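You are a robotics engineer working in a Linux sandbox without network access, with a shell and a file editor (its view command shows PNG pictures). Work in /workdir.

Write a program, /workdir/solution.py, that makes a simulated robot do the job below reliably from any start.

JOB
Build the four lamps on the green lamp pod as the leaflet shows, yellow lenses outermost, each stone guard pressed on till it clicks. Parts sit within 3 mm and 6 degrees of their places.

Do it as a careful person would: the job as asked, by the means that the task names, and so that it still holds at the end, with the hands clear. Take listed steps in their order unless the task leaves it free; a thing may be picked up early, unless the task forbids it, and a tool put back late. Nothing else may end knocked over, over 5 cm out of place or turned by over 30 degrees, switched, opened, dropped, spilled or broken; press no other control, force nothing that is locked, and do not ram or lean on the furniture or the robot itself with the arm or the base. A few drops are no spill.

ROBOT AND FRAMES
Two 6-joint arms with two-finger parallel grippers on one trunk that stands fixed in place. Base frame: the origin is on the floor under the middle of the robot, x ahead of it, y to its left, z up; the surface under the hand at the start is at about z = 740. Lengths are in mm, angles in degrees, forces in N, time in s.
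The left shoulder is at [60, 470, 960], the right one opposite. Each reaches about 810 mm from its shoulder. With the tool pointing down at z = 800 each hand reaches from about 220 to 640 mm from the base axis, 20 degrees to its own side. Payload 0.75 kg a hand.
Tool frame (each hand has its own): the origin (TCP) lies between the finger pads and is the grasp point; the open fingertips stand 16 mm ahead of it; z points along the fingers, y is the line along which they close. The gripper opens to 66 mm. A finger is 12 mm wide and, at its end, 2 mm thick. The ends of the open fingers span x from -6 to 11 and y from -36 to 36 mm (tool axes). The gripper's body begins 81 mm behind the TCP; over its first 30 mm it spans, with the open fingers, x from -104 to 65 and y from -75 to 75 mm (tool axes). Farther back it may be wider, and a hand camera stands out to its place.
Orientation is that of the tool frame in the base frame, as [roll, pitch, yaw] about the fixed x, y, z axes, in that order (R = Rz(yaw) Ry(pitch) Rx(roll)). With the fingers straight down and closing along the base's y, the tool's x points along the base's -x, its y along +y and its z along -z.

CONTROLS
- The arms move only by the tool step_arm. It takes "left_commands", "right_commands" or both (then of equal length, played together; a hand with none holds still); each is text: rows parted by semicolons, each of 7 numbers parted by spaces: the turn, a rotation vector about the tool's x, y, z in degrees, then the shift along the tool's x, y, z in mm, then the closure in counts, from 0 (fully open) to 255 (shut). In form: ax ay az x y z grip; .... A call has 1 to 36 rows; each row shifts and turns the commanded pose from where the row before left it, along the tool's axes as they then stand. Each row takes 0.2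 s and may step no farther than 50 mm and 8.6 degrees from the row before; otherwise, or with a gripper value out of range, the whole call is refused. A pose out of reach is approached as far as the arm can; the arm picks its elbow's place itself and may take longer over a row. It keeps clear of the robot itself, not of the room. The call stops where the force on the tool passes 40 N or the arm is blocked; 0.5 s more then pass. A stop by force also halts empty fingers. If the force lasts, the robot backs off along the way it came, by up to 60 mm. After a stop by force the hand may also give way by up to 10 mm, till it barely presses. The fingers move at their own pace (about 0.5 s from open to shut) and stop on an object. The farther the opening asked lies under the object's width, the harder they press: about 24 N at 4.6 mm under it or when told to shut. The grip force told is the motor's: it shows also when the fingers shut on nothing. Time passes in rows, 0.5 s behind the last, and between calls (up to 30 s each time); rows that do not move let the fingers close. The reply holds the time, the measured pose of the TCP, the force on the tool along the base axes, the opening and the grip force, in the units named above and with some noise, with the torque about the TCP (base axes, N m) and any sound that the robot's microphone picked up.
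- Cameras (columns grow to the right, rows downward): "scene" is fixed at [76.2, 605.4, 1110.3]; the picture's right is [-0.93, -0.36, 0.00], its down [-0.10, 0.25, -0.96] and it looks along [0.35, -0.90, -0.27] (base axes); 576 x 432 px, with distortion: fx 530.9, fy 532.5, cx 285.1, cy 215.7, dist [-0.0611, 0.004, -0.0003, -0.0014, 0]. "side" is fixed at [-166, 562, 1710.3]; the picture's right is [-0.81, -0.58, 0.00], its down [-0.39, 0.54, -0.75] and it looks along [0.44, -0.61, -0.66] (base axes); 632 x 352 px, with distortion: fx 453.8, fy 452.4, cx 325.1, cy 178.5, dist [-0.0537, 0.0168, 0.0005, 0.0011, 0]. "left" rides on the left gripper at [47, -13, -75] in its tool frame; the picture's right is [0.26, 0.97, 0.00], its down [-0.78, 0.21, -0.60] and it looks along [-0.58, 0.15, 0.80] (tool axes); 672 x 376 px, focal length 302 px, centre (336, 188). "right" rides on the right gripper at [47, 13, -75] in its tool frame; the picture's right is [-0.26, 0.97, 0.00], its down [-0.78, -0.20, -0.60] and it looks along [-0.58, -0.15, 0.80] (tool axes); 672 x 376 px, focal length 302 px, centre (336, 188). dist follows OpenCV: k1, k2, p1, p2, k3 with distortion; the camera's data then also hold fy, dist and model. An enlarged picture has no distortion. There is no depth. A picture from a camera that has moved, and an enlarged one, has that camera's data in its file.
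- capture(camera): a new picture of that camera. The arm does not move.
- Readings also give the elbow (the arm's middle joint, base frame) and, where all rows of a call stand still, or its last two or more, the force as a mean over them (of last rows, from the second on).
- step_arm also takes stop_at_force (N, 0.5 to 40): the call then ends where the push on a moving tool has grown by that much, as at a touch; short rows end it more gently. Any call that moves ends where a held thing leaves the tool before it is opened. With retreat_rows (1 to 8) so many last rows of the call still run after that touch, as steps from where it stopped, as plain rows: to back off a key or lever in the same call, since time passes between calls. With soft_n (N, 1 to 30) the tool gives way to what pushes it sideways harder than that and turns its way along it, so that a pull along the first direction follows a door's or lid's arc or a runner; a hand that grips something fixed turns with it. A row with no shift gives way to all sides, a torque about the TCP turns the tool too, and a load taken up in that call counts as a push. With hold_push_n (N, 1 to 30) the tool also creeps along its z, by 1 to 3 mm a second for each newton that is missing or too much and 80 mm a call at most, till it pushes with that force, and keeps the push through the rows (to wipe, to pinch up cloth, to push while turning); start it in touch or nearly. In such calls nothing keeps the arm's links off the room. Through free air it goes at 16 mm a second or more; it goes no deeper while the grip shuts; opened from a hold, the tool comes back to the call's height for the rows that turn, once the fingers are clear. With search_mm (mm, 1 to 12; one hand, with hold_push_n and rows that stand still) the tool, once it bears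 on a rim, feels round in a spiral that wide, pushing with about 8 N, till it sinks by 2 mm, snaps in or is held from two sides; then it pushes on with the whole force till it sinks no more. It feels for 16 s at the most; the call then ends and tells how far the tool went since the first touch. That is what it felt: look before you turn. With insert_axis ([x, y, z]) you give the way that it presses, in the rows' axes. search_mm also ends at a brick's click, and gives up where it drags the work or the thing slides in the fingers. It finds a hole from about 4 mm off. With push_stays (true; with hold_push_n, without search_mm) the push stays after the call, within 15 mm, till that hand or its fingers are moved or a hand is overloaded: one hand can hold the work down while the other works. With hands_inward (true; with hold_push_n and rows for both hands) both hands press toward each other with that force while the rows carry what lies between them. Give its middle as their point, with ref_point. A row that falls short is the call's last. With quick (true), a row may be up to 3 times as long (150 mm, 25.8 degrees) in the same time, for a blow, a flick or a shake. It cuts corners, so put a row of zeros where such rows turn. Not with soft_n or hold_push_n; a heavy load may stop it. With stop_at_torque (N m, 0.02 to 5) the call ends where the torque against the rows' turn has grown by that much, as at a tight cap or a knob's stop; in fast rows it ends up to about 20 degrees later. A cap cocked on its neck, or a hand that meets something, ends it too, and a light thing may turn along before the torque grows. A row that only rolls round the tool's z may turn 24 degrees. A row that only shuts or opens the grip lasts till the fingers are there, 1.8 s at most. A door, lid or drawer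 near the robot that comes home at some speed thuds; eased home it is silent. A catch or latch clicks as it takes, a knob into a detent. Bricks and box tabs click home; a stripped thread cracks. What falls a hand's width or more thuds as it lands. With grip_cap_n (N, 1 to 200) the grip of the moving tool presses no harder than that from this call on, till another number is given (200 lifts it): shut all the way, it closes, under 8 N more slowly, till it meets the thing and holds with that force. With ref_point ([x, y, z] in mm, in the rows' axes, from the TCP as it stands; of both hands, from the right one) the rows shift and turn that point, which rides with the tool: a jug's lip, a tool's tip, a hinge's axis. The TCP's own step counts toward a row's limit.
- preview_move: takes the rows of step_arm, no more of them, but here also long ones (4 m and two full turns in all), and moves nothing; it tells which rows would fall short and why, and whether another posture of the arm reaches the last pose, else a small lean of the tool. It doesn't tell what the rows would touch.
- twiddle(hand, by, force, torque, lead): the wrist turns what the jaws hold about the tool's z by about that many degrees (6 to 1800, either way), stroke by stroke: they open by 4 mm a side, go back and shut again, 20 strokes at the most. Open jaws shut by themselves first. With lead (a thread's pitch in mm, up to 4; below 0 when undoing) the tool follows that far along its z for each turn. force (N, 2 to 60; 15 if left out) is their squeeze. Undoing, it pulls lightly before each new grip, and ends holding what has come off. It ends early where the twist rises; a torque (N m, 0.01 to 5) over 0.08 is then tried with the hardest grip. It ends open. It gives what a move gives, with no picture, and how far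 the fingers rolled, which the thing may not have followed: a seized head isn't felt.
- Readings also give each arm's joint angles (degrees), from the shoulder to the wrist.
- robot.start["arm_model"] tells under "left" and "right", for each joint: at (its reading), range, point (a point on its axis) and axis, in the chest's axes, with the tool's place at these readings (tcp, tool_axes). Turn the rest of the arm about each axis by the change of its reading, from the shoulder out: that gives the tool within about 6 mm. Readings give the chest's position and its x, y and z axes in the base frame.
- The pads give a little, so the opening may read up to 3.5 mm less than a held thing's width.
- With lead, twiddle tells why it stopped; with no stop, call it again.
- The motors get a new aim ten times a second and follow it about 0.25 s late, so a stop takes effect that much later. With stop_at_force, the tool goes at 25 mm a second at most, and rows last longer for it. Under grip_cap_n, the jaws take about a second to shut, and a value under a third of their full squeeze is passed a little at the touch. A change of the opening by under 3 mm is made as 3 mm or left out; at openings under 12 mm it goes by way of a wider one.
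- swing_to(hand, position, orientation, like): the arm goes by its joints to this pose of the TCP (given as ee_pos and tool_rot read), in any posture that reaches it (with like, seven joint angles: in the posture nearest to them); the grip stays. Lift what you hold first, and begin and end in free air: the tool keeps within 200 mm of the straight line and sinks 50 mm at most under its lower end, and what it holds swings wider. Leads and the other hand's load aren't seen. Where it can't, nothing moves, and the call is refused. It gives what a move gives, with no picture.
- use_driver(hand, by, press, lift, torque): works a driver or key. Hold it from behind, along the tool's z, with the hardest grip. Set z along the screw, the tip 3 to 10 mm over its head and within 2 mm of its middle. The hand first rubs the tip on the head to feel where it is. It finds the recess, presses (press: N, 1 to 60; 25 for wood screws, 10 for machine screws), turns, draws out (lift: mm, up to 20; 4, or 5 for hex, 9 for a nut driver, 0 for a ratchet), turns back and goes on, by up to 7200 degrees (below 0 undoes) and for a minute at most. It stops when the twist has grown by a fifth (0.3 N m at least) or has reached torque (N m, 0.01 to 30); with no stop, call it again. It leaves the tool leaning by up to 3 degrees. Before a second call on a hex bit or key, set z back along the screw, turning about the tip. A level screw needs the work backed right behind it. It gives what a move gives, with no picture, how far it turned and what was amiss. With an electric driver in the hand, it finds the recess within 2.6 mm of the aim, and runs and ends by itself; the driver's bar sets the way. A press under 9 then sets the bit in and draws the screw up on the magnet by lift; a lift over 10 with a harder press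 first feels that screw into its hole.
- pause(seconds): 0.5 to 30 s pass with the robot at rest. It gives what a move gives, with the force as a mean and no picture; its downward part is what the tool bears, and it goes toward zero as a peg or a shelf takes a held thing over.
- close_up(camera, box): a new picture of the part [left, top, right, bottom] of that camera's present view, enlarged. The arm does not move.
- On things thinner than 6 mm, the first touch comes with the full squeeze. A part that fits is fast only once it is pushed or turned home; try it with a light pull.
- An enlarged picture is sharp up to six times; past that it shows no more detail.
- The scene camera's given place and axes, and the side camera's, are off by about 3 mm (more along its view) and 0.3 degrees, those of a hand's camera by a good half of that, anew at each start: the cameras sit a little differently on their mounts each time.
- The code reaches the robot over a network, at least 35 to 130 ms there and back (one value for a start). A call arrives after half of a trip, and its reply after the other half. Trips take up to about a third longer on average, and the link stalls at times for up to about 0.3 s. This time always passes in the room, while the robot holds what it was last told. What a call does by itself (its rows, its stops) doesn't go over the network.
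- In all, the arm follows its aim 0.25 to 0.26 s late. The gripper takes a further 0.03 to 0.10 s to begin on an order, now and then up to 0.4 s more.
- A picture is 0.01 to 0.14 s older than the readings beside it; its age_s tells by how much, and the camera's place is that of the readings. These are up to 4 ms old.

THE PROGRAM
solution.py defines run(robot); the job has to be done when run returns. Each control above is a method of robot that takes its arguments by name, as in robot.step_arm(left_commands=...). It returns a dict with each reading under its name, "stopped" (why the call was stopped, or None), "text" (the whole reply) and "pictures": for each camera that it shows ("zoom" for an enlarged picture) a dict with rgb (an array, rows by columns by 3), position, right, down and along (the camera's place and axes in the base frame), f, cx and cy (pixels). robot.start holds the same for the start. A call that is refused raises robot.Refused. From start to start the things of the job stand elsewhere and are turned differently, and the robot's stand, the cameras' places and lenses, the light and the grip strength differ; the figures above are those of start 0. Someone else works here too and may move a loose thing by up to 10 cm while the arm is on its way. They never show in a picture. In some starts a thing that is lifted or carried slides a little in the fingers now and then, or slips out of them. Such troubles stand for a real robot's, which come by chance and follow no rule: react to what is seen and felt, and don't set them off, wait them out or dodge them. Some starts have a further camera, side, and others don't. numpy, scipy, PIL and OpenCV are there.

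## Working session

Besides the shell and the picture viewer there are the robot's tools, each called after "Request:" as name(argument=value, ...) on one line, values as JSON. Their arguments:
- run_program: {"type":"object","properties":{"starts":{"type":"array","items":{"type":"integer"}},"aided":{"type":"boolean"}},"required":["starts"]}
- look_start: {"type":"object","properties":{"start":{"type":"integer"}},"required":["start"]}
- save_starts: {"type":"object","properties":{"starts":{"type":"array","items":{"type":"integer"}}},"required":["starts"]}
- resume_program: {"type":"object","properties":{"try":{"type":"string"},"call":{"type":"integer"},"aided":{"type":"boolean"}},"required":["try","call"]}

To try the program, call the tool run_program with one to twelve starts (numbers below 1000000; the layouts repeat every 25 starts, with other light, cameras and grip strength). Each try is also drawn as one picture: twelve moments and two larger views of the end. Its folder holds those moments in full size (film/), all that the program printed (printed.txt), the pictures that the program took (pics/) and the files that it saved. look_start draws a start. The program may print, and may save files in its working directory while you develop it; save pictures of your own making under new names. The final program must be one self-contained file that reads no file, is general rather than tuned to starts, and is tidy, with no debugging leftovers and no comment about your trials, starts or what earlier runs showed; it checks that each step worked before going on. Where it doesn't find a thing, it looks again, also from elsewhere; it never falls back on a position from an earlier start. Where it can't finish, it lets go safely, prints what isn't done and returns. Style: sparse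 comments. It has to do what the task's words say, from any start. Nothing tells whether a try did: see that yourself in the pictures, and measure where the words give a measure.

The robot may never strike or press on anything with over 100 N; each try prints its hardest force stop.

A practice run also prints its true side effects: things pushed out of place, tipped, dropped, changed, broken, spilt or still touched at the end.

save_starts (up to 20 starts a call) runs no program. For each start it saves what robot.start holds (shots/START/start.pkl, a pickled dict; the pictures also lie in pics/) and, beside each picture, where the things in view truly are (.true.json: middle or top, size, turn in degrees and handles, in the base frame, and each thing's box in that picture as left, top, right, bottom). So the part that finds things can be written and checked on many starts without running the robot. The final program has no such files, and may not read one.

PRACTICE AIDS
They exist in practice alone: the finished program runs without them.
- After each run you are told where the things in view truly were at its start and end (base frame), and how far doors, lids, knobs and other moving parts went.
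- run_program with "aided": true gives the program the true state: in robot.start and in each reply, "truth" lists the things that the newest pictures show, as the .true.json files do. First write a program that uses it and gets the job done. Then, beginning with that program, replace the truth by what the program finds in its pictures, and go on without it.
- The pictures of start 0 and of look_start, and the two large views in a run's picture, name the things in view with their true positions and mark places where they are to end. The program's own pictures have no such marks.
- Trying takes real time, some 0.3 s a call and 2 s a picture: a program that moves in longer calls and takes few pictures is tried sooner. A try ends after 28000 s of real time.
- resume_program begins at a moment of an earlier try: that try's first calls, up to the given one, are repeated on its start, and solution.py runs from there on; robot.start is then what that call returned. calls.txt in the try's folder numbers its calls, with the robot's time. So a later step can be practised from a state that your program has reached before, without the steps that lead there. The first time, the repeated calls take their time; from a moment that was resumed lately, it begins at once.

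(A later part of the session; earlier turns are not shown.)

```bash
cd /workdir && cat dev/c_arm.py dev/d_map.py
```

```text
# How far an elbow may stand out to the side from its shoulder.
ELBOW_ROOM = 90


class Upset(Exception):
    """A step did not go as meant and has to be tried anew."""


def block(*spans):
    return np.stack(np.meshgrid(*[np.linspace(*span) for span in spans]), -1).reshape(-1, 3)


def hand_cloud(width):
    """Points on the fingers, the rail, the camera, the bracket and the wrist."""
    fingers = [finger_cloud(width, side, length)[3:] for side in (-1, 1) for length in range(0, 67, 5)]
    return np.vstack(fingers + [block((-35, 35, 4), (-75, 75, 9), (-111, -81, 2)), block((38, 65, 3), (-30, 30, 4), (-95, -68, 2)),
                                block((-104, -50, 3), (-28, 28, 3), (-150, -98, 2)), block((-35, 35, 2), (-35, 35, 2), (-235, -140, 4))])


def fingertip(lean):
    """The middle between the lowest corners of the fingertips."""
    return np.array([np.clip(3.5 + lean, -1.3, 8.35), 0, 15.7])


class Arm:
    """Moves one arm in a frame that is calibrated on what its camera sees."""

    STIFFNESS = np.array([43, 245, 227, 78, 37, 10.4])
    FRICTION = np.array([.3, .65, .4, .15, .15, .3])
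    SAG = np.array([0, -.9, -.55, 0, 0, 0])
    MIDDLE = np.array([0, 30, 75, 0, 65, 0.])
    # Joint offsets, joint gains, shift of the whole arm, shift and turn of the hand.
    SIGMA = np.r_[[3.] * 6, [.01] * 6, 1, 1, 4, 1, 1, 1, .2, .2, .2]

    def __init__(self, robot, side):
        self.robot, self.side = robot, side
        self.sign = 1 if side == 'right' else -1
        self.chain = Chain(robot.start['arm_model'][side], np.array(robot.start['chest position']))
        self.shoulder = self.chain.points[1]
        self.clicks = 0
        self.read(robot.start)
        self.sag, self.sense = self.SAG.copy(), np.zeros(6)
        self.aim, self.grip, self.in_step = self.q + self.sag, 0, False
        self.stated_mount = inv(self.reading) @ self.camera_of(robot.start['pictures'][side])
        self.mount = frame([47.1, 12.5 * self.sign, -75.5], euler([-36.6, 0, 90 + 14.85 * self.sign]))
        self.model, self.sights, self.wood = np.zeros(21), [], None
        self.kind = self.held = None
        self.home = frame([280, -450 * self.sign, 940], attitude(0, 0))

    @staticmethod
    def camera_of(picture):
        R = Rotation.from_matrix(np.array([picture['right'], picture['down'], picture['along']]).T).as_matrix()
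        return frame(picture['position'], R)

    def ask(self, control, **arguments):
        try:
            reply = getattr(self.robot, control)(**arguments)
        except self.robot.Refused as refusal:
            self.lose_step('%s was refused: %s' % (control, refusal))
        self.clicks += 'snap' in str(reply.get('heard'))
        return reply

    def lose_step(self, why):
        self.aim, self.in_step = self.q + self.sag, False
        raise Upset(why)

    def read(self, reply):
        key = self.side + '_'
        self.reading, self.angles = frame(reply[key + 'ee_pos'], euler(reply[key + 'tool_rot'])), reply[key + 'joint angles']
        self.q = self.chain.ik(self.reading, np.array(self.angles)[JOINTS])
        self.width = reply[key + 'width']

    def true_pose(self, q, model=None):
        m = self.model if model is None else model
        return moved(self.chain.fk(q + m[:6] + m[6:12] * (q - self.MIDDLE)), m[12:15]) @ twist(m[15:21])

    @property
    def pose(self):
        return self.true_pose(self.q)

    def azimuth(self, p):
        return np.degrees(np.arctan2(p[1] - self.shoulder[1], p[0] - self.shoulder[0]))

    def joints_for(self, T):
        m, az = self.model, self.azimuth(T[:3, 3])
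        turn = (az - heading(T) + 180) % 360 - 180
        q = self.chain.ik(moved(T @ inv(twist(m[15:])), -m[12:15]), [self.sign * az, 25, 85, 0, 70, self.sign * turn])
        return (q - m[:6] + m[6:12] * self.MIDDLE) / (1 + m[6:12])

    def margin(self, T):
        """How many degrees the joints keep from their limits at this pose; negative if out of reach."""
        q = self.joints_for(T)
        if norm(untwist(inv(T) @ self.true_pose(q))) > .5:
            return -99
        bend = q[4] * np.cos(np.radians(q[3]))
        outward = self.sign * (self.shoulder - self.chain.links(q)[2][2])[1]
        return min(*(q - self.chain.range[:, 0]), *(self.chain.range[:, 1] - q),
                   105 - self.sign * q[0], q[1] + 31, q[2] - 8, bend - 12, (ELBOW_ROOM - outward) / 3)

    def at_height(self, q, z):
        """The joints q with the arm swung up or down till the tool is at height z."""
        swing = np.array([0, 1, 0, 0, -1, 0])
        for _ in range(2):
            now = self.true_pose(q)[2, 3]
            q = q + swing * (z - now) / (self.true_pose(q + swing)[2, 3] - now)
        return q

    def send(self, aims, hold=0, step=40):
        """Give the motors these joint angles, one after the other."""
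        rows = []
        for aim in aims:
            aim = np.clip(aim, self.chain.range[:, 0] + .3, self.chain.range[:, 1] - .3)
            d = untwist(inv(self.chain.fk(self.aim)) @ self.chain.fk(aim))
            n = int(max(1, np.ceil(norm(d[:3]) / step), np.ceil(norm(d[3:]) / 7)))
            poses = [self.chain.fk(q) for q in np.linspace(self.aim, aim, n + 1)]
            rows += [np.roll(untwist(inv(a) @ b), 3) for a, b in zip(poses, poses[1:])]
            self.aim = aim
        rows += [np.zeros(6)] * hold
        for i in range(0, len(rows), 36):
            text = ';'.join(' '.join('%.4f' % v for v in row) + ' %d' % self.grip for row in rows[i:i + 36])
            reply = self.ask('step_arm', **{self.side + '_commands': text})
            self.read(reply)
            if reply['stopped'] or any('out of reach' in key for key in reply):
                self.lose_step('the %s arm stopped: %s' % (self.side, reply['stopped'] or 'out of reach'))

    def get_in_step(self):
        """Set the robot's commanded pose, from which the rows count, to a known one."""
        T = self.chain.fk(self.aim)
        angles = Rotation.from_matrix(T[:3, :3]).as_euler('xyz', degrees=True)
        self.read(self.ask('swing_to', hand=self.side, position=T[:3, 3].tolist(), orientation=angles.tolist(), like=list(self.angles)))
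        self.in_step = True

    def follow(self, path, hold=0):
        """Go through joint poses, allowing for sag and for the friction that each joint meets on its way."""
        aims = []
        for q, before in zip(path, [self.q, *path]):
            self.sense = np.clip(self.sense + (q - before) / .1, -1, 1)
            aims.append(q + self.sag + self.FRICTION * self.sense)
        self.send(aims, hold)

    def shift(self, d, **options):
        self.send([self.chain.ik(moved(self.chain.fk(self.aim), d), self.aim)], **options)

    def set_grip(self, width):
        self.grip = int(np.clip(round(255 * (1 - width / 66)), 0, 255))

    def open_to(self, width):
        self.set_grip(width)
        self.send([], hold=5)

    def rise(self, height):
        self.follow([self.chain.ik(moved(self.reading, h * UP), self.q) for h in (1, 2.5, 5, 9, 15, 25, height) if h <= height])

    def run_up(self, T):
        """The way by which a glide comes to T, per unit."""
        return spin(self.azimuth(T[:3, 3])) @ [-8, -8, 8]

    def glide(self, T):
        """Come to a pose slowly and with every joint moving its usual way, and learn the sag from what is left."""
        back = self.run_up(T)
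        path = [moved(self.pose, 10 * UP)] if norm(self.pose[:3, 3] - T[:3, 3]) < 10 else []
        path += [moved(T, k * back) for k in (1.5, 1, .6, .35, .2, .1, .05, 0)]
        self.follow([self.joints_for(pose) for pose in path], hold=2)
        self.sag += .7 * (self.SAG + np.clip(self.aim - self.q - self.FRICTION * self.sense - self.SAG, -1.8, 1.8) - self.sag)

    def settle(self, T, point=(0, 0, 0), tolerance=1.5):
        """Bring a point of the tool to where it lies at pose T."""
        for _ in range(4):
            self.glide(T)
            error = apply(T, point) - apply(self.pose, point)
            if norm(error[:2]) < tolerance and abs(error[2]) < 2 * tolerance:
                return
        if norm(error) > 5:
            raise Upset('the hand did not reach its place')

    def lag(self):
        """How far the joints now trail their aims, as long as the tool is free."""
        usual = self.sag + self.FRICTION * self.sense
        return np.clip(self.aim - self.q, usual - self.FRICTION, usual + self.FRICTION)

    def bear(self, T, point, push, lag, **options):
        """Aim so that the soft joints, held at pose T, push a point of the tool straight down."""
        q = self.joints_for(T)
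        tool, axes, points = self.chain.links(q)
        torque = np.cross(axes, (apply(tool, point) - points) / 1000) @ (-push * UP)
        self.send([q + lag + np.degrees(torque / self.STIFFNESS)], **options)

    def look(self, at=None, zoom=1.):
        """A picture, or an enlarged one round a point."""
        if at is None:
            reply, name = self.ask('capture', camera=self.side), self.side
        else:
            cam = apply(inv(self.pose @ self.mount), at)
            full, half = np.array([672, 376]), np.array([336, 188]) / max(zoom, 1)
            centre = np.clip(cam[:2] / cam[2] * 301.5 + full / 2, half, full - half)
            box = [int(round(v)) for v in np.r_[centre - half, centre + half]]
            reply, name = self.ask('close_up', camera=self.side, box=box), 'zoom'
        picture = reply['pictures'][name]
        self.reading = self.camera_of(picture) @ inv(self.stated_mount)
        self.q = self.chain.ik(self.reading, self.q)
        view = View(picture, self.pose @ self.mount, self.q)
        for side in (-1, 1):
            view.hide(apply(inv(self.mount), finger_cloud(self.width, side)), 3)
        return view

    def viewpoint(self, target, distance, azimuth, lean, above):
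        """The tool's pose that shows the target so many degrees above the picture's middle."""
        R = attitude(azimuth, lean)
        ray = np.array([0, -np.sin(np.radians(above)), np.cos(np.radians(above))]) * distance
        return frame(target - R @ apply(self.mount, ray), R)

    def shows(self, T, X):
        """Which points of the table the camera has well in view at this pose, with the fingers open."""
        cam = apply(inv(T @ self.mount), X)
        u, v = (cam[:, :2] / np.maximum(cam[:, 2:], 1) * 302 + [336, 188]).T
        free = (u > 20) & (u < 652) & (v > 20) & (v < 356)
        for side in (-1, 1):
            finger = apply(inv(self.mount), finger_cloud(66, side))
            hull = cv2.convexHull((finger[:, :2] / np.maximum(finger[:, 2:], 1) * 302 + [336, 188]).astype(np.float32))
            free[free] = [cv2.pointPolygonTest(hull, point, True) < -20 for point in zip(u[free], v[free])]
        height = apply(T, self.mount[:3, 3])[2] - TABLE
        return free & (norm(cam, axis=1) < min(1.55 * height, 600))

    def measure_mount(self):
        """Find from the open fingers how the camera sits on the hand."""
        view, model, prior = self.look(), finger_outline(self.width), inv(self.mount)
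        view.hidden[:] = 0
        fit = view.fit(model, prior, [2, 2, 2, .12, .12, .12], view.search(model, prior, grid((5, .5), (5, .5), (6, 1.5))))
        if fit.cover > .6:
            self.mount = inv(fit.local)
        return fit.cover > .6

    def calibrate(self, view, fit, pod, free):
        """Fit the joints' errors, and the pod's place if free, to all sightings of it. Returns the pod's pose."""
        cov = fit.cov * .25 + np.diag([.3, .3, .3, .15, .15, .15]) ** 2
        self.sights.append((view.q, fit.local, np.linalg.cholesky(np.linalg.inv(cov)).T))

        def place(x):
            return pod @ twist([x[21], x[22], 0, 0, 0, x[23]])

        def errors(x):
            out = [x[:21] / self.SIGMA, x[21:] / ([50, 50, 10] if free else [.5, .5, .2])]
            for q, local, root in self.sights:
                out.append(root @ untwist(inv(self.true_pose(q, x[:21]) @ self.mount @ local) @ place(x)))
            return np.concatenate(out)

        x = least_squares(errors, np.r_[self.model, 0, 0, 0], x_scale=np.r_[self.SIGMA, 3, 3, 1], loss='soft_l1', f_scale=2, max_nfev=25).x
        self.model = x[:21]
        return place(x) if free else pod


class Part:
    def __init__(self, kind, p):
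        self.kind, self.p, self.misses = kind, p, 0


class Table:
    """What is known of the table: where it is bare, the loose parts, and the pod with its lamps."""

    STEP = 5
    PLATFORM_FRONT, PLATFORM_HEIGHT = 175, 90

    def __init__(self, pod):
        self.pod, self.tops, self.parts = pod, ['socket'] * 4, []
        self.origin = np.array([100, pod[1, 3] - 560, TABLE])
        shape = (int(pod[0, 3] + 150) // self.STEP, 1160 // self.STEP)
        self.cells = self.origin + self.STEP * np.dstack([*np.indices(shape), np.zeros(shape)])
        self.bare = np.zeros(shape, bool)
        self.measure_room()

    def socket(self, k):
        return apply(self.pod, [0, SOCKETS[k], 0])

    def stands(self, but=None):
        """The kind and place of every loose part and of what is uppermost on each lamp."""
        return ([(part.kind, part.p) for part in self.parts if part is not but] +
                [(kind, self.socket(k) + SEAT[kind] * UP) for k, kind in enumerate(self.tops) if k != but])

    def off_pod(self, X):
        local = apply(inv(self.pod), X)
        return np.maximum(abs(local[..., :2]) - [25, POD_LENGTH / 2], 0)

    def floor(self, X):
        return np.where((abs(apply(inv(self.pod), X)[..., :2]) < [21, POD_LENGTH / 2 - 6]).all(-1), POD_TOP, TABLE)

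    def in_work_area(self, X):
        d = X - self.pod[:3, 3]
        return (X[..., 0] > self.PLATFORM_FRONT) & (d[..., 0] < 120) & (abs(d[..., 1]) < 400)

    def note(self, sorting):
        view = sorting.view
        self.parts = [part for part in self.parts if not view.visible(view.pixel(part.p + ring(12, 5, 8))).all()
                      or sorting.share(sorting.bare, part.p + ring(7, 7)) < .7]
        for p in sorting.blobs():
            found = self.in_work_area(p) and norm(self.off_pod(p)) > 8 and sorting.identify(p)
            if found:
                self.parts = [part for part in self.parts if norm((part.p - found[1])[:2]) > 20] + [Part(*found)]
        clear = sorting.bare.astype(np.uint8)
        for cloud in [part.p + 1.25 * SHAPES[part.kind].cloud for part in self.parts] + [apply(self.pod, block((-42, 42, 2), (-116, 116, 2), (-20, 12, 2)))]:
            cv2.fillConvexPoly(clear, view.hull(apply(inv(view.pose), cloud)), 1)
        uv = view.pixel(self.cells)
        at = np.clip(uv, 0, view.size - 1).astype(int)
        self.bare |= view.visible(uv) & (clear[at[..., 1], at[..., 0]] > 0)

    def strangeness(self, sorting, kind, X):
        """How much each point looks like the middle of a part of this kind that is not yet known."""
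        view = sorting.view
        colour = {'yellow': sorting.amber, 'white': sorting.pale, 'guard': sorting.dark}.get(kind, sorting.pale | sorting.dark)
        colour = (colour & (view.hidden == 0)).astype(np.float32)
        for other, p in self.stands():
            if p[2] < POD_TOP or other == kind or other in ('socket', 'reflector') and kind in ('reflector', 'white'):
                cloud = ring(16, 0) if other == 'socket' else SHAPES[other].cloud * (1.05 if p[2] >= POD_TOP else 1.35)
                cv2.fillConvexPoly(colour, view.hull(apply(inv(view.pose), p + cloud)), 0)
        size = SHAPES[kind].radius * view.f / norm(view.pose[:3, 3] - X.mean(0))
        inner, outer = (cv2.blur(colour, (int(k * size),) * 2) for k in (1.4, 4.5))
        uv = view.pixel(X)
        at = np.clip(uv, 0, view.size - 1).astype(int)
        return np.where(view.visible(uv), (inner - outer)[at[:, 1], at[:, 0]], .05)

    def measure_room(self):
        """Distances from whatever is not table. That is taken to rise like the leaflets behind the pod, and as a wall to the right."""
        x = self.cells[..., 0]
        unknown = binary_opening(~self.bare, np.ones((2, 2)))
        behind = x - np.maximum.accumulate(np.where(unknown, self.pod[0, 3] + 45, np.maximum(x, self.pod[0, 3] + 45)))
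        height = unknown * np.clip(2.9 * behind, 50, 280)
        gap = (np.cumsum(self.bare, 0) == 0) & (x < self.cells[self.bare][:, 0].min(initial=np.inf) + 20) & self.bare.any(0)
        height[gap] = 0
        height[x <= self.PLATFORM_FRONT] = self.PLATFORM_HEIGHT
        beyond = np.cumsum((unknown & (self.cells[..., 1] < self.pod[1, 3] - 440))[:, ::-1], 1)[:, ::-1] > 0
        height[beyond] = np.inf
        solid = (self.STEP * np.arange(70) <= height[..., None]) & (height[..., None] > 0)
        self.room = distance_transform_edt(~solid) * self.STEP

    def room_at(self, X):
        return map_coordinates(self.room, ((X - self.origin) / self.STEP).T, order=1, mode='nearest')

    def clearance(self, X, but=None):
        """The least distance of points from things, leaving out a loose part, or a lamp and the pod."""
        gaps = [self.room_at(X).min() - 5]
        for kind, p in self.stands(but):
            beside, over = norm(X[:, :2] - p[:2], axis=1) - SHAPES[kind].radius, X[:, 2] - p[2] - SHAPES[kind].height
            gaps.append(np.maximum(beside, over).min())
        if but not in range(4):
            gaps.append(np.maximum(norm(self.off_pod(X), axis=1), X[:, 2] - POD_TOP).min())
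        return min(gaps)

    def free_spots(self):
        """Places to set a part down, each with the room round it."""
        room = distance_transform_edt(self.bare)[::4, ::4] * self.STEP
        spots = [(p, min(r, self.clearance(p[None]))) for p, r in zip(self.cells[::4, ::4][room > 45], room[room > 45])]
        return [(p, r) for p, r in spots if r > 45 and self.in_work_area(p)]
```

```bash
cd /workdir && sed -n 1,330p dev/e_job.py
```

```text
STEPS = [['reflector'] * 4, ['yellow', 'white', 'white', 'yellow'], ['guard'] * 4]
NAMES = {'reflector': 'reflector', 'yellow': 'yellow lens', 'white': 'white lens', 'guard': 'stone guard'}
# The point of the tool that bears on a part, and how far the fingertips stay over the part's base.
PAD = np.array([3, 0, 11.5])
GRIP_HEIGHT = {'reflector': 2, 'yellow': 1.5, 'white': 1.5, 'guard': 8}
# A cap comes in slanted, so that its low inner edge hooks on the rim below: the edge's radius and the slant.
HOOK = {'reflector': (0, 0), 'yellow': (15.5, 12), 'white': (15.5, 12), 'guard': (18, 7)}
SLANTED_WAY = np.array([[-11, -3, 10], [-7, -1, 4], [-3.5, 0, -.5], [.3, 0, -4.3]])
LEVEL_WAY = np.array([[-7, -3, 12], [-4, -1.5, 7], [-2.5, -.6, 4], [-1.5, -.3, 1.5], [-.8, -.3, -1]])
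DITHER = np.array([[0, 0, 0], [-.9, -.5, 0], [.9, -.5, 0], [0, 1, 0]])
# A part has gone in when it is less than so high over its seat.
ENGAGED = {'reflector': 4.5, 'yellow': 4.2, 'white': 4.2, 'guard': 7}
# The share of a part's outline that has to show.
CLEAR = {'socket': .7, 'reflector': .45, 'yellow': .65, 'white': .65, 'guard': .5}
LEANS = sorted(range(-28, 45, 4), key=lambda lean: abs(lean - 6))
TURNS = (0, 15, -15, 30, -30, 45, -45, 60, -60)
WORST = 12.
RELEASE_LEANS = range(-40, 53, 2)


def grasp_pose(kind, p, azimuth, lean, slant=0):
    R = attitude(0, lean)
    grasp = frame((GRIP_HEIGHT[kind] - (R @ (fingertip(lean) - PAD))[2]) * UP - R @ PAD, R)
    return frame(p, spin(azimuth) @ rot([0, -slant, 0])) @ grasp


def drawn_back(T):
    return T @ frame([0, 0, -55])


def diameter(kind):
    return 2 * SHAPES[kind].radius


def landing(held, lean):
    """The cost of letting go with this lean. A part is best set upright, else on its side, to be turned on from there."""
    slope = tilt(attitude(0, lean) @ held[:3, :3])
    return slope / 20 if slope < 45 else 3 + abs(slope - 87) / 2 if slope < 95 else 10 + (180 - slope) / 30


class Job:
    def __init__(self, robot):
        self.right, self.left = Arm(robot, 'right'), Arm(robot, 'left')
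        self.arm, self.table, self.stations = self.left, None, None
        self.calibrated, self.done, self.last_seen, self.doubts = [], [], {}, []
        self.begun, self.clicks_before, self.upsets = None, 0, 0

    # Moving about

    def use(self, arm):
        if arm is not self.arm:
            self.travel(self.arm.home)
            self.arm = arm
        if arm not in self.calibrated:
            self.calibrate()
            self.calibrated.append(arm)

    def travel(self, goal):
        """Go to a pose, no higher on the way than the things on the table ask."""
        arm = self.arm
        if goal is None:
            raise Upset('there is no place to look from')
        if not arm.in_step:
            arm.get_in_step()
        start, end = arm.pose, arm.joints_for(goal)
        cloud = hand_cloud(max(arm.width, 66 * (1 - arm.grip / 255)))
        if arm.kind:
            cloud = np.vstack([cloud, apply(arm.held, SHAPES[arm.kind].cloud[::4])])
        shares = np.linspace(0, 1, 2 + int(max(norm((goal - start)[:3, 3]) / 25, abs(end - arm.q).max() / 6)))
        heights = start[2, 3] + shares * (goal - start)[2, 3]

        def room(q):
            X = apply(arm.true_pose(q), cloud)
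            return min(self.table.clearance(X), X[:, 2].min() - TABLE - 20) if self.table else np.inf

        needs = np.minimum(min(16, room(end) - 2), room(arm.q) - 2 + 30 * np.arange(len(shares)))
        for level in np.arange(heights.min(), 1100, 10):
            way = [arm.at_height(arm.q + s * (end - arm.q), max(level, z)) for s, z in zip(shares, heights)]
            if all(room(q) >= need for q, need in zip(way, needs)):
                break
        else:
            raise Upset('there is no free way for the hand')
        way = [q for q, before in zip(way + [end], [arm.q] + way) if abs(q - before).max() > .05]
        if way:
            before = ([arm.q] + way)[-2]
            arm.follow(way[:-1] + [before + s * (end - before) for s in (.5, .8, .95, 1)], hold=2)

    def vantage(self, target, distance, turn, lean):
        """A pose within reach that shows the target about as asked, or None."""
        arm, table = self.arm, self.table
        for k in range(11):
            T = arm.viewpoint(target, distance + 25 * k, arm.azimuth(target) + arm.sign * turn * (1 - k / 10), lean + 2 * k, 21)
            sight = np.linspace(apply(T, arm.mount[:3, 3]), target, 30)
            if arm.margin(T) > 4 and table.clearance(apply(T, hand_cloud(66))) > 20 and table.room_at(sight[sight[:, 2] > TABLE + 65]).all():
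                return T

    def views_of(self, target, distance, span):
        """Pictures from three sides, each about so many mm high."""
        arm, views = self.arm, []
        arm.set_grip(66)
        for turn, lean in ((-45, 20), (30, 20), (0, -10)):
            with suppress(Upset):
                self.travel(self.vantage(target, distance, turn, lean))
                views.append(arm.look(target, 1.25 * norm(apply(arm.pose, arm.mount[:3, 3]) - target) / span))
        return views

    # Finding the pod and the parts

    def spot_pod(self):
        """Look down from several places till the pod shows. Returns the view and the fit."""
        arm = self.arm
        arm.set_grip(66)
        for x, y, azimuth, lean in ((300, -200, 15, -8), (380, -200, 15, 0), (300, -300, 15, -8), (330, -100, 0, 0), (400, -280, 40, 10), (280, -380, 50, 0)):
            if arm is self.left:
                y, azimuth, lean = y + 330, azimuth - 55, lean + 15
            T = frame([x, y, 1050], attitude(azimuth, lean))
            if arm.margin(T) < 3:
                continue
            self.travel(T)
            if not arm.sights and not arm.measure_mount():
                continue
            guess, wood = find_pod(arm.look())
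            if guess is not None:
                view, fit = self.see_pod(guess, 18, 4)
                if fit.cover > .5:
                    arm.wood = wood
                    return view, fit
        raise Upset('the lamp pod was not found')

    def see_pod(self, guess, reach, turn):
        arm, model = self.arm, Pod(self.table.tops if self.table else ['socket'] * 4)
        view = arm.look(guess[:3, 3], norm(apply(arm.pose, arm.mount[:3, 3]) - guess[:3, 3]) / 170)
        steps = grid((reach, 1.2), (reach, 1.2), (0, 1), (0, 1), (0, 1), (turn, 1.5))
        # A pose that is off by one lamp also fits fairly well.
        fits = {off: view.match(model, inv(view.pose) @ guess @ frame([0, off, 0]), steps, [10, 10, 10, 3, 3, 3]) for off in (0, -54, -27, 27, 54)}
        return view, fits[max(fits, key=lambda off: fits[off].cover * min(fits[off].seen + .4, 1) - abs(off) / 1500)]

    def calibrate(self):
        """Learn the arm's errors from views of the pod. The first arm also sets where the pod is."""
        arm, first = self.arm, not self.calibrated
        arm.sights = []
        view, fit = self.spot_pod()
        pod = frame([*fit.p[:2], POD_TOP], spin(heading(fit.world))) if first else self.table.pod
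        pod = arm.calibrate(view, fit, pod, first)
        if first:
            self.table = Table(pod)
        for distance, turn, lean in ((260, -45, 15), (230, -10, 10), (240, 20, 20), (170, 5, 32), (170, -25, 20), (300, -5, -5)):
            with suppress(Upset):
                self.travel(self.vantage(pod[:3, 3], distance, turn, lean))
                view, fit = self.see_pod(pod, 18, 0)
                if fit.cover > .5 and fit.seen > .6:
                    pod = self.table.pod = arm.calibrate(view, fit, pod, first)
        if len(arm.sights) < 4:
            raise Upset('the pod did not show from enough sides')
        if first:
            self.table = Table(pod)

    def locate_pod(self):
        self.use(self.right)
        self.right.set_grip(66)
        self.travel(self.vantage(self.table.pod[:3, 3], 230, -10, 10))
        fit = self.see_pod(self.table.pod, 14, 6)[1]
        if fit.cover < .45:
            fit = self.spot_pod()[1]
        self.table.pod = frame([*fit.p[:2], POD_TOP], spin(heading(fit.world)))

    def survey(self):
        """Look over the work area, from places that were used least."""
        self.use(self.right)
        arm, table = self.arm, self.table
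        arm.set_grip(66)
        cells = table.cells[::4, ::4][table.in_work_area(table.cells[::4, ::4])]
        if self.stations is None:
            poses = [frame([x, table.pod[1, 3] + y, z], attitude(azimuth, lean)) for x in (250, 340, 430) for y in range(-300, 181, 120)
                     for z in (980, 1060) for azimuth in (-15, 15, 50) for lean in (-15, -3, 9)]
            self.stations = [[T, 1.] for T in poses if arm.margin(T) > 4]
        shown = np.array([arm.shows(T, cells) for T, _ in self.stations])
        wanted = np.ones(len(cells))
        for _ in range(9):
            gains = shown @ wanted
            best = (gains * [weight for _, weight in self.stations]).argmax()
            if gains[best] < 6:
                break
            self.stations[best][1] *= .5
            self.travel(self.stations[best][0])
            table.note(Sorting(arm.look(), arm.wood))
            wanted[shown[best]] = 0
        table.measure_room()

    def hunt(self, kind, near):
        """The pose of a part that has gone astray near a point, however it lies, or None."""
        arm, table, shape = self.right, self.table, SHAPES[kind]
        self.use(arm)
        centre = np.r_[near[:2], TABLE + 20]
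        cells = centre + block((-130, 130, 66), (-130, 130, 66), (-14, 26, 11))
        cells = cells[(cells[:, 2] < TABLE + 26) | (norm(table.off_pod(cells), axis=1) < 15)]
        views = self.views_of(centre, 280, 400)
        score = sum(table.strangeness(Sorting(view, arm.wood), kind, cells) for view in views) / max(len(views), 1)
        score = score - norm(cells - centre, axis=1) / 1000 - .3 * (table.room_at(cells + 60 * UP) < 1)
        for _ in range(3):
            p = cells[score.argmax()]
            views = self.views_of(p, 165, 105) if score.max() > .15 else []
            if len(views) < 2:
                return None
            T = find_pose(views, shape, p, table.floor)
            if T is not None and all(other != kind or norm(apply(T, shape.middle) - shape.middle - at) > 8 for other, at in table.stands()):
                return T
            score[norm(cells - p, axis=1) < 25] = 0

    # Choosing how to grip

    def best_turn(self, arm, kind, p, lean, but, bound=WORST):
        """The cost and azimuth of the best way to have the part at p in the hand with this lean."""
        placing, best = but in range(4), (np.inf, None)
        cloud = hand_cloud(diameter(kind) + (8 if placing else 14))
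        for turn in TURNS:
            cost, azimuth = abs(turn) / (10 if placing else 20), arm.azimuth(p) + turn
            if cost >= min(bound, best[0]):
                break
            T = grasp_pose(kind, p, azimuth, lean, HOOK[kind][1] * placing)
            above = moved(T, 1.5 * arm.run_up(T) + 25 * UP)
            poses = [T, above] if placing else [T, above, drawn_back(T)]
            room = self.table.clearance(np.vstack([apply(pose, cloud) for pose in poses]), but)
            cost += (max(0, 6 - room) / 4 if placing else max(0, 10 - room) / 3) ** 2
            if cost < min(bound, best[0]):
                margin = min(arm.margin(pose) for pose in poses)
                cost += max(0, 10 - margin) / 3 if margin > .5 else np.inf
                if cost < min(bound, best[0]):
                    best = cost, azimuth
        return best

    def best_grip(self, arm, kind, p, but, leans, bound=WORST):
        """The cost, azimuth and lean of the best grip, given what each lean costs."""
        best = np.inf, None, None
        for lean, cost in leans.items():
            if cost < bound:
                more, azimuth = self.best_turn(arm, kind, p, lean, but, bound - cost)
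                if azimuth is not None:
                    best = cost + more, azimuth, lean
                    bound = best[0]
        return best

    def stray_grips(self, arm, kind, T):
        """Ways to grip a part that lies anyhow, as cost, arm, the tool's pose and the part's in the tool."""
        middle, axis, cloud = apply(T, SHAPES[kind].middle), T[:3, 2], hand_cloud(diameter(kind) + 12)
        for turn in range(-90, 91, 10):
            for lean in range(-42, 50, 7):
                R = attitude(arm.azimuth(middle) + turn, lean)
                roll = np.degrees(np.arcsin(R[:, 1] @ axis))
                if abs(roll) > 12:
                    continue
                about = np.cross(axis, R[:, 1])
                R = rot(roll * about / norm(about)) @ R
                G = frame(middle - R @ PAD, R)
                G = moved(G, max(0, TABLE + 1.5 - apply(G, cloud)[:, 2].min()) * UP)
                held = inv(G) @ frame(T[:3, 3], np.column_stack([np.cross(R[:, 1], axis), R[:, 1], axis]))
                poses = [G, moved(G, 1.5 * arm.run_up(G) + 25 * UP), drawn_back(G)]
                room = self.table.clearance(np.vstack([apply(pose, cloud) for pose in poses]))
                margin = min(arm.margin(pose) + slack for pose, slack in zip(poses, (0, 0, 7)))
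                if margin > .5 and room > -3:
                    cost = abs(roll) / 6 + abs(turn) / 45 + abs(lean) / 30 + (max(0, 9 - room) / 3) ** 2 + max(0, 10 - margin) / 3
                    cost += min(landing(held, lean) for lean in RELEASE_LEANS)
                    yield cost + 5 * (arm is self.left), arm, G, held

    def plan_relay(self, parts, leans, bound):
        """The best way to set one of the parts where the right hand can grip it with one of the leans."""
        best, free = None, [p for p, room in self.table.free_spots()]
        for part in parts:
            spots = sorted(free, key=lambda p: norm(p - part.p))[::3]
            for arm in (self.right, self.left):
                for lean in LEANS:
                    cost = 3 + abs(lean - 6) / 12 + (arm is self.left)
                    more, azimuth = self.best_turn(arm, part.kind, part.p, lean, part, bound - cost)
                    for spot in spots if azimuth is not None else ():
                        total = cost + more + norm(spot - part.p) / 200
                        if total + min(leans.values()) >= bound:
                            break
                        if arm.margin(grasp_pose(part.kind, spot, arm.azimuth(spot), lean)) > 4:
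                            put, azimuth_there = self.best_turn(arm, part.kind, spot, lean, part, min(bound - total, 2))
                            total += put + self.best_grip(self.right, part.kind, spot, part, leans, bound - total - put)[0]
                            if total < bound:
                                bound, best = total, (arm, part, azimuth, lean, spot, azimuth_there)
        return best

    def choose(self, kind, k):
        """A part for lamp k, moved first if need be, with the hand's lean and its azimuths at the part and the lamp."""
        table, arm = self.table, self.right
        ways = {lean: self.best_turn(arm, kind, table.socket(k) + SEAT[kind] * UP, lean, k) for lean in LEANS}
        leans = {lean: way[0] + abs(lean - 6) / 12 for lean, way in ways.items() if way[1] is not None}
        if not leans:
            raise Upset('the lamp is out of reach')
        leans = {lean: cost - min(leans.values()) for lean, cost in sorted(leans.items(), key=lambda item: item[1])}
        for _ in range(4):
            parts = [part for part in table.parts if part.kind == kind]
            if not parts:
                break
            grips = [self.best_grip(arm, kind, part.p, part, leans) for part in parts]
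            (cost, azimuth, lean), part = min(zip(grips, parts), key=lambda pair: pair[0][0] + 2 * pair[1].misses)
            relay = self.plan_relay(parts, leans, min(cost, 2 * WORST)) if cost > 3.5 else None
            if relay:
                helper, part, azimuth, lean, spot, azimuth_there = relay
                self.use(helper)
                self.pick(part, azimuth, lean)
                self.set_down(self.release_pose(spot, azimuth_there, lean))
                table.parts.append(Part(kind, spot))
            elif azimuth is not None:
                return part, lean, azimuth, ways[lean][1]
            else:
                table.parts.remove(part)
                self.last_seen[kind] = part.p
                self.rescue(kind, frame(part.p))
                self.recover(kind, self.last_seen[kind])
        raise Upset('no %s was found within reach' % NAMES[kind])

    # Handling parts

    def pick(self, part, azimuth, lean):
        arm, kind, shape = self.arm, part.kind, SHAPES[part.kind]
        arm.set_grip(diameter(kind) + 14)
        self.travel(drawn_back(grasp_pose(kind, part.p, azimuth, lean)))
        view = arm.look(part.p + 6 * UP, 1.8)
        fit = view.match(shape, inv(view.pose) @ frame(part.p), grid((18, 1), (18, 1), (6, 3)), [10, 10, 5, 1, 1, .01])
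        part.misses += 1
        self.last_seen[kind] = part.p
        amber = Sorting(view, arm.wood).kind_at(fit.world) == 'yellow'
        if fit.cover < CLEAR[kind] or amber != (kind == 'yellow'):
            self.table.parts.remove(part)
            raise Upset('the %s is not where it was' % NAMES[kind])
```

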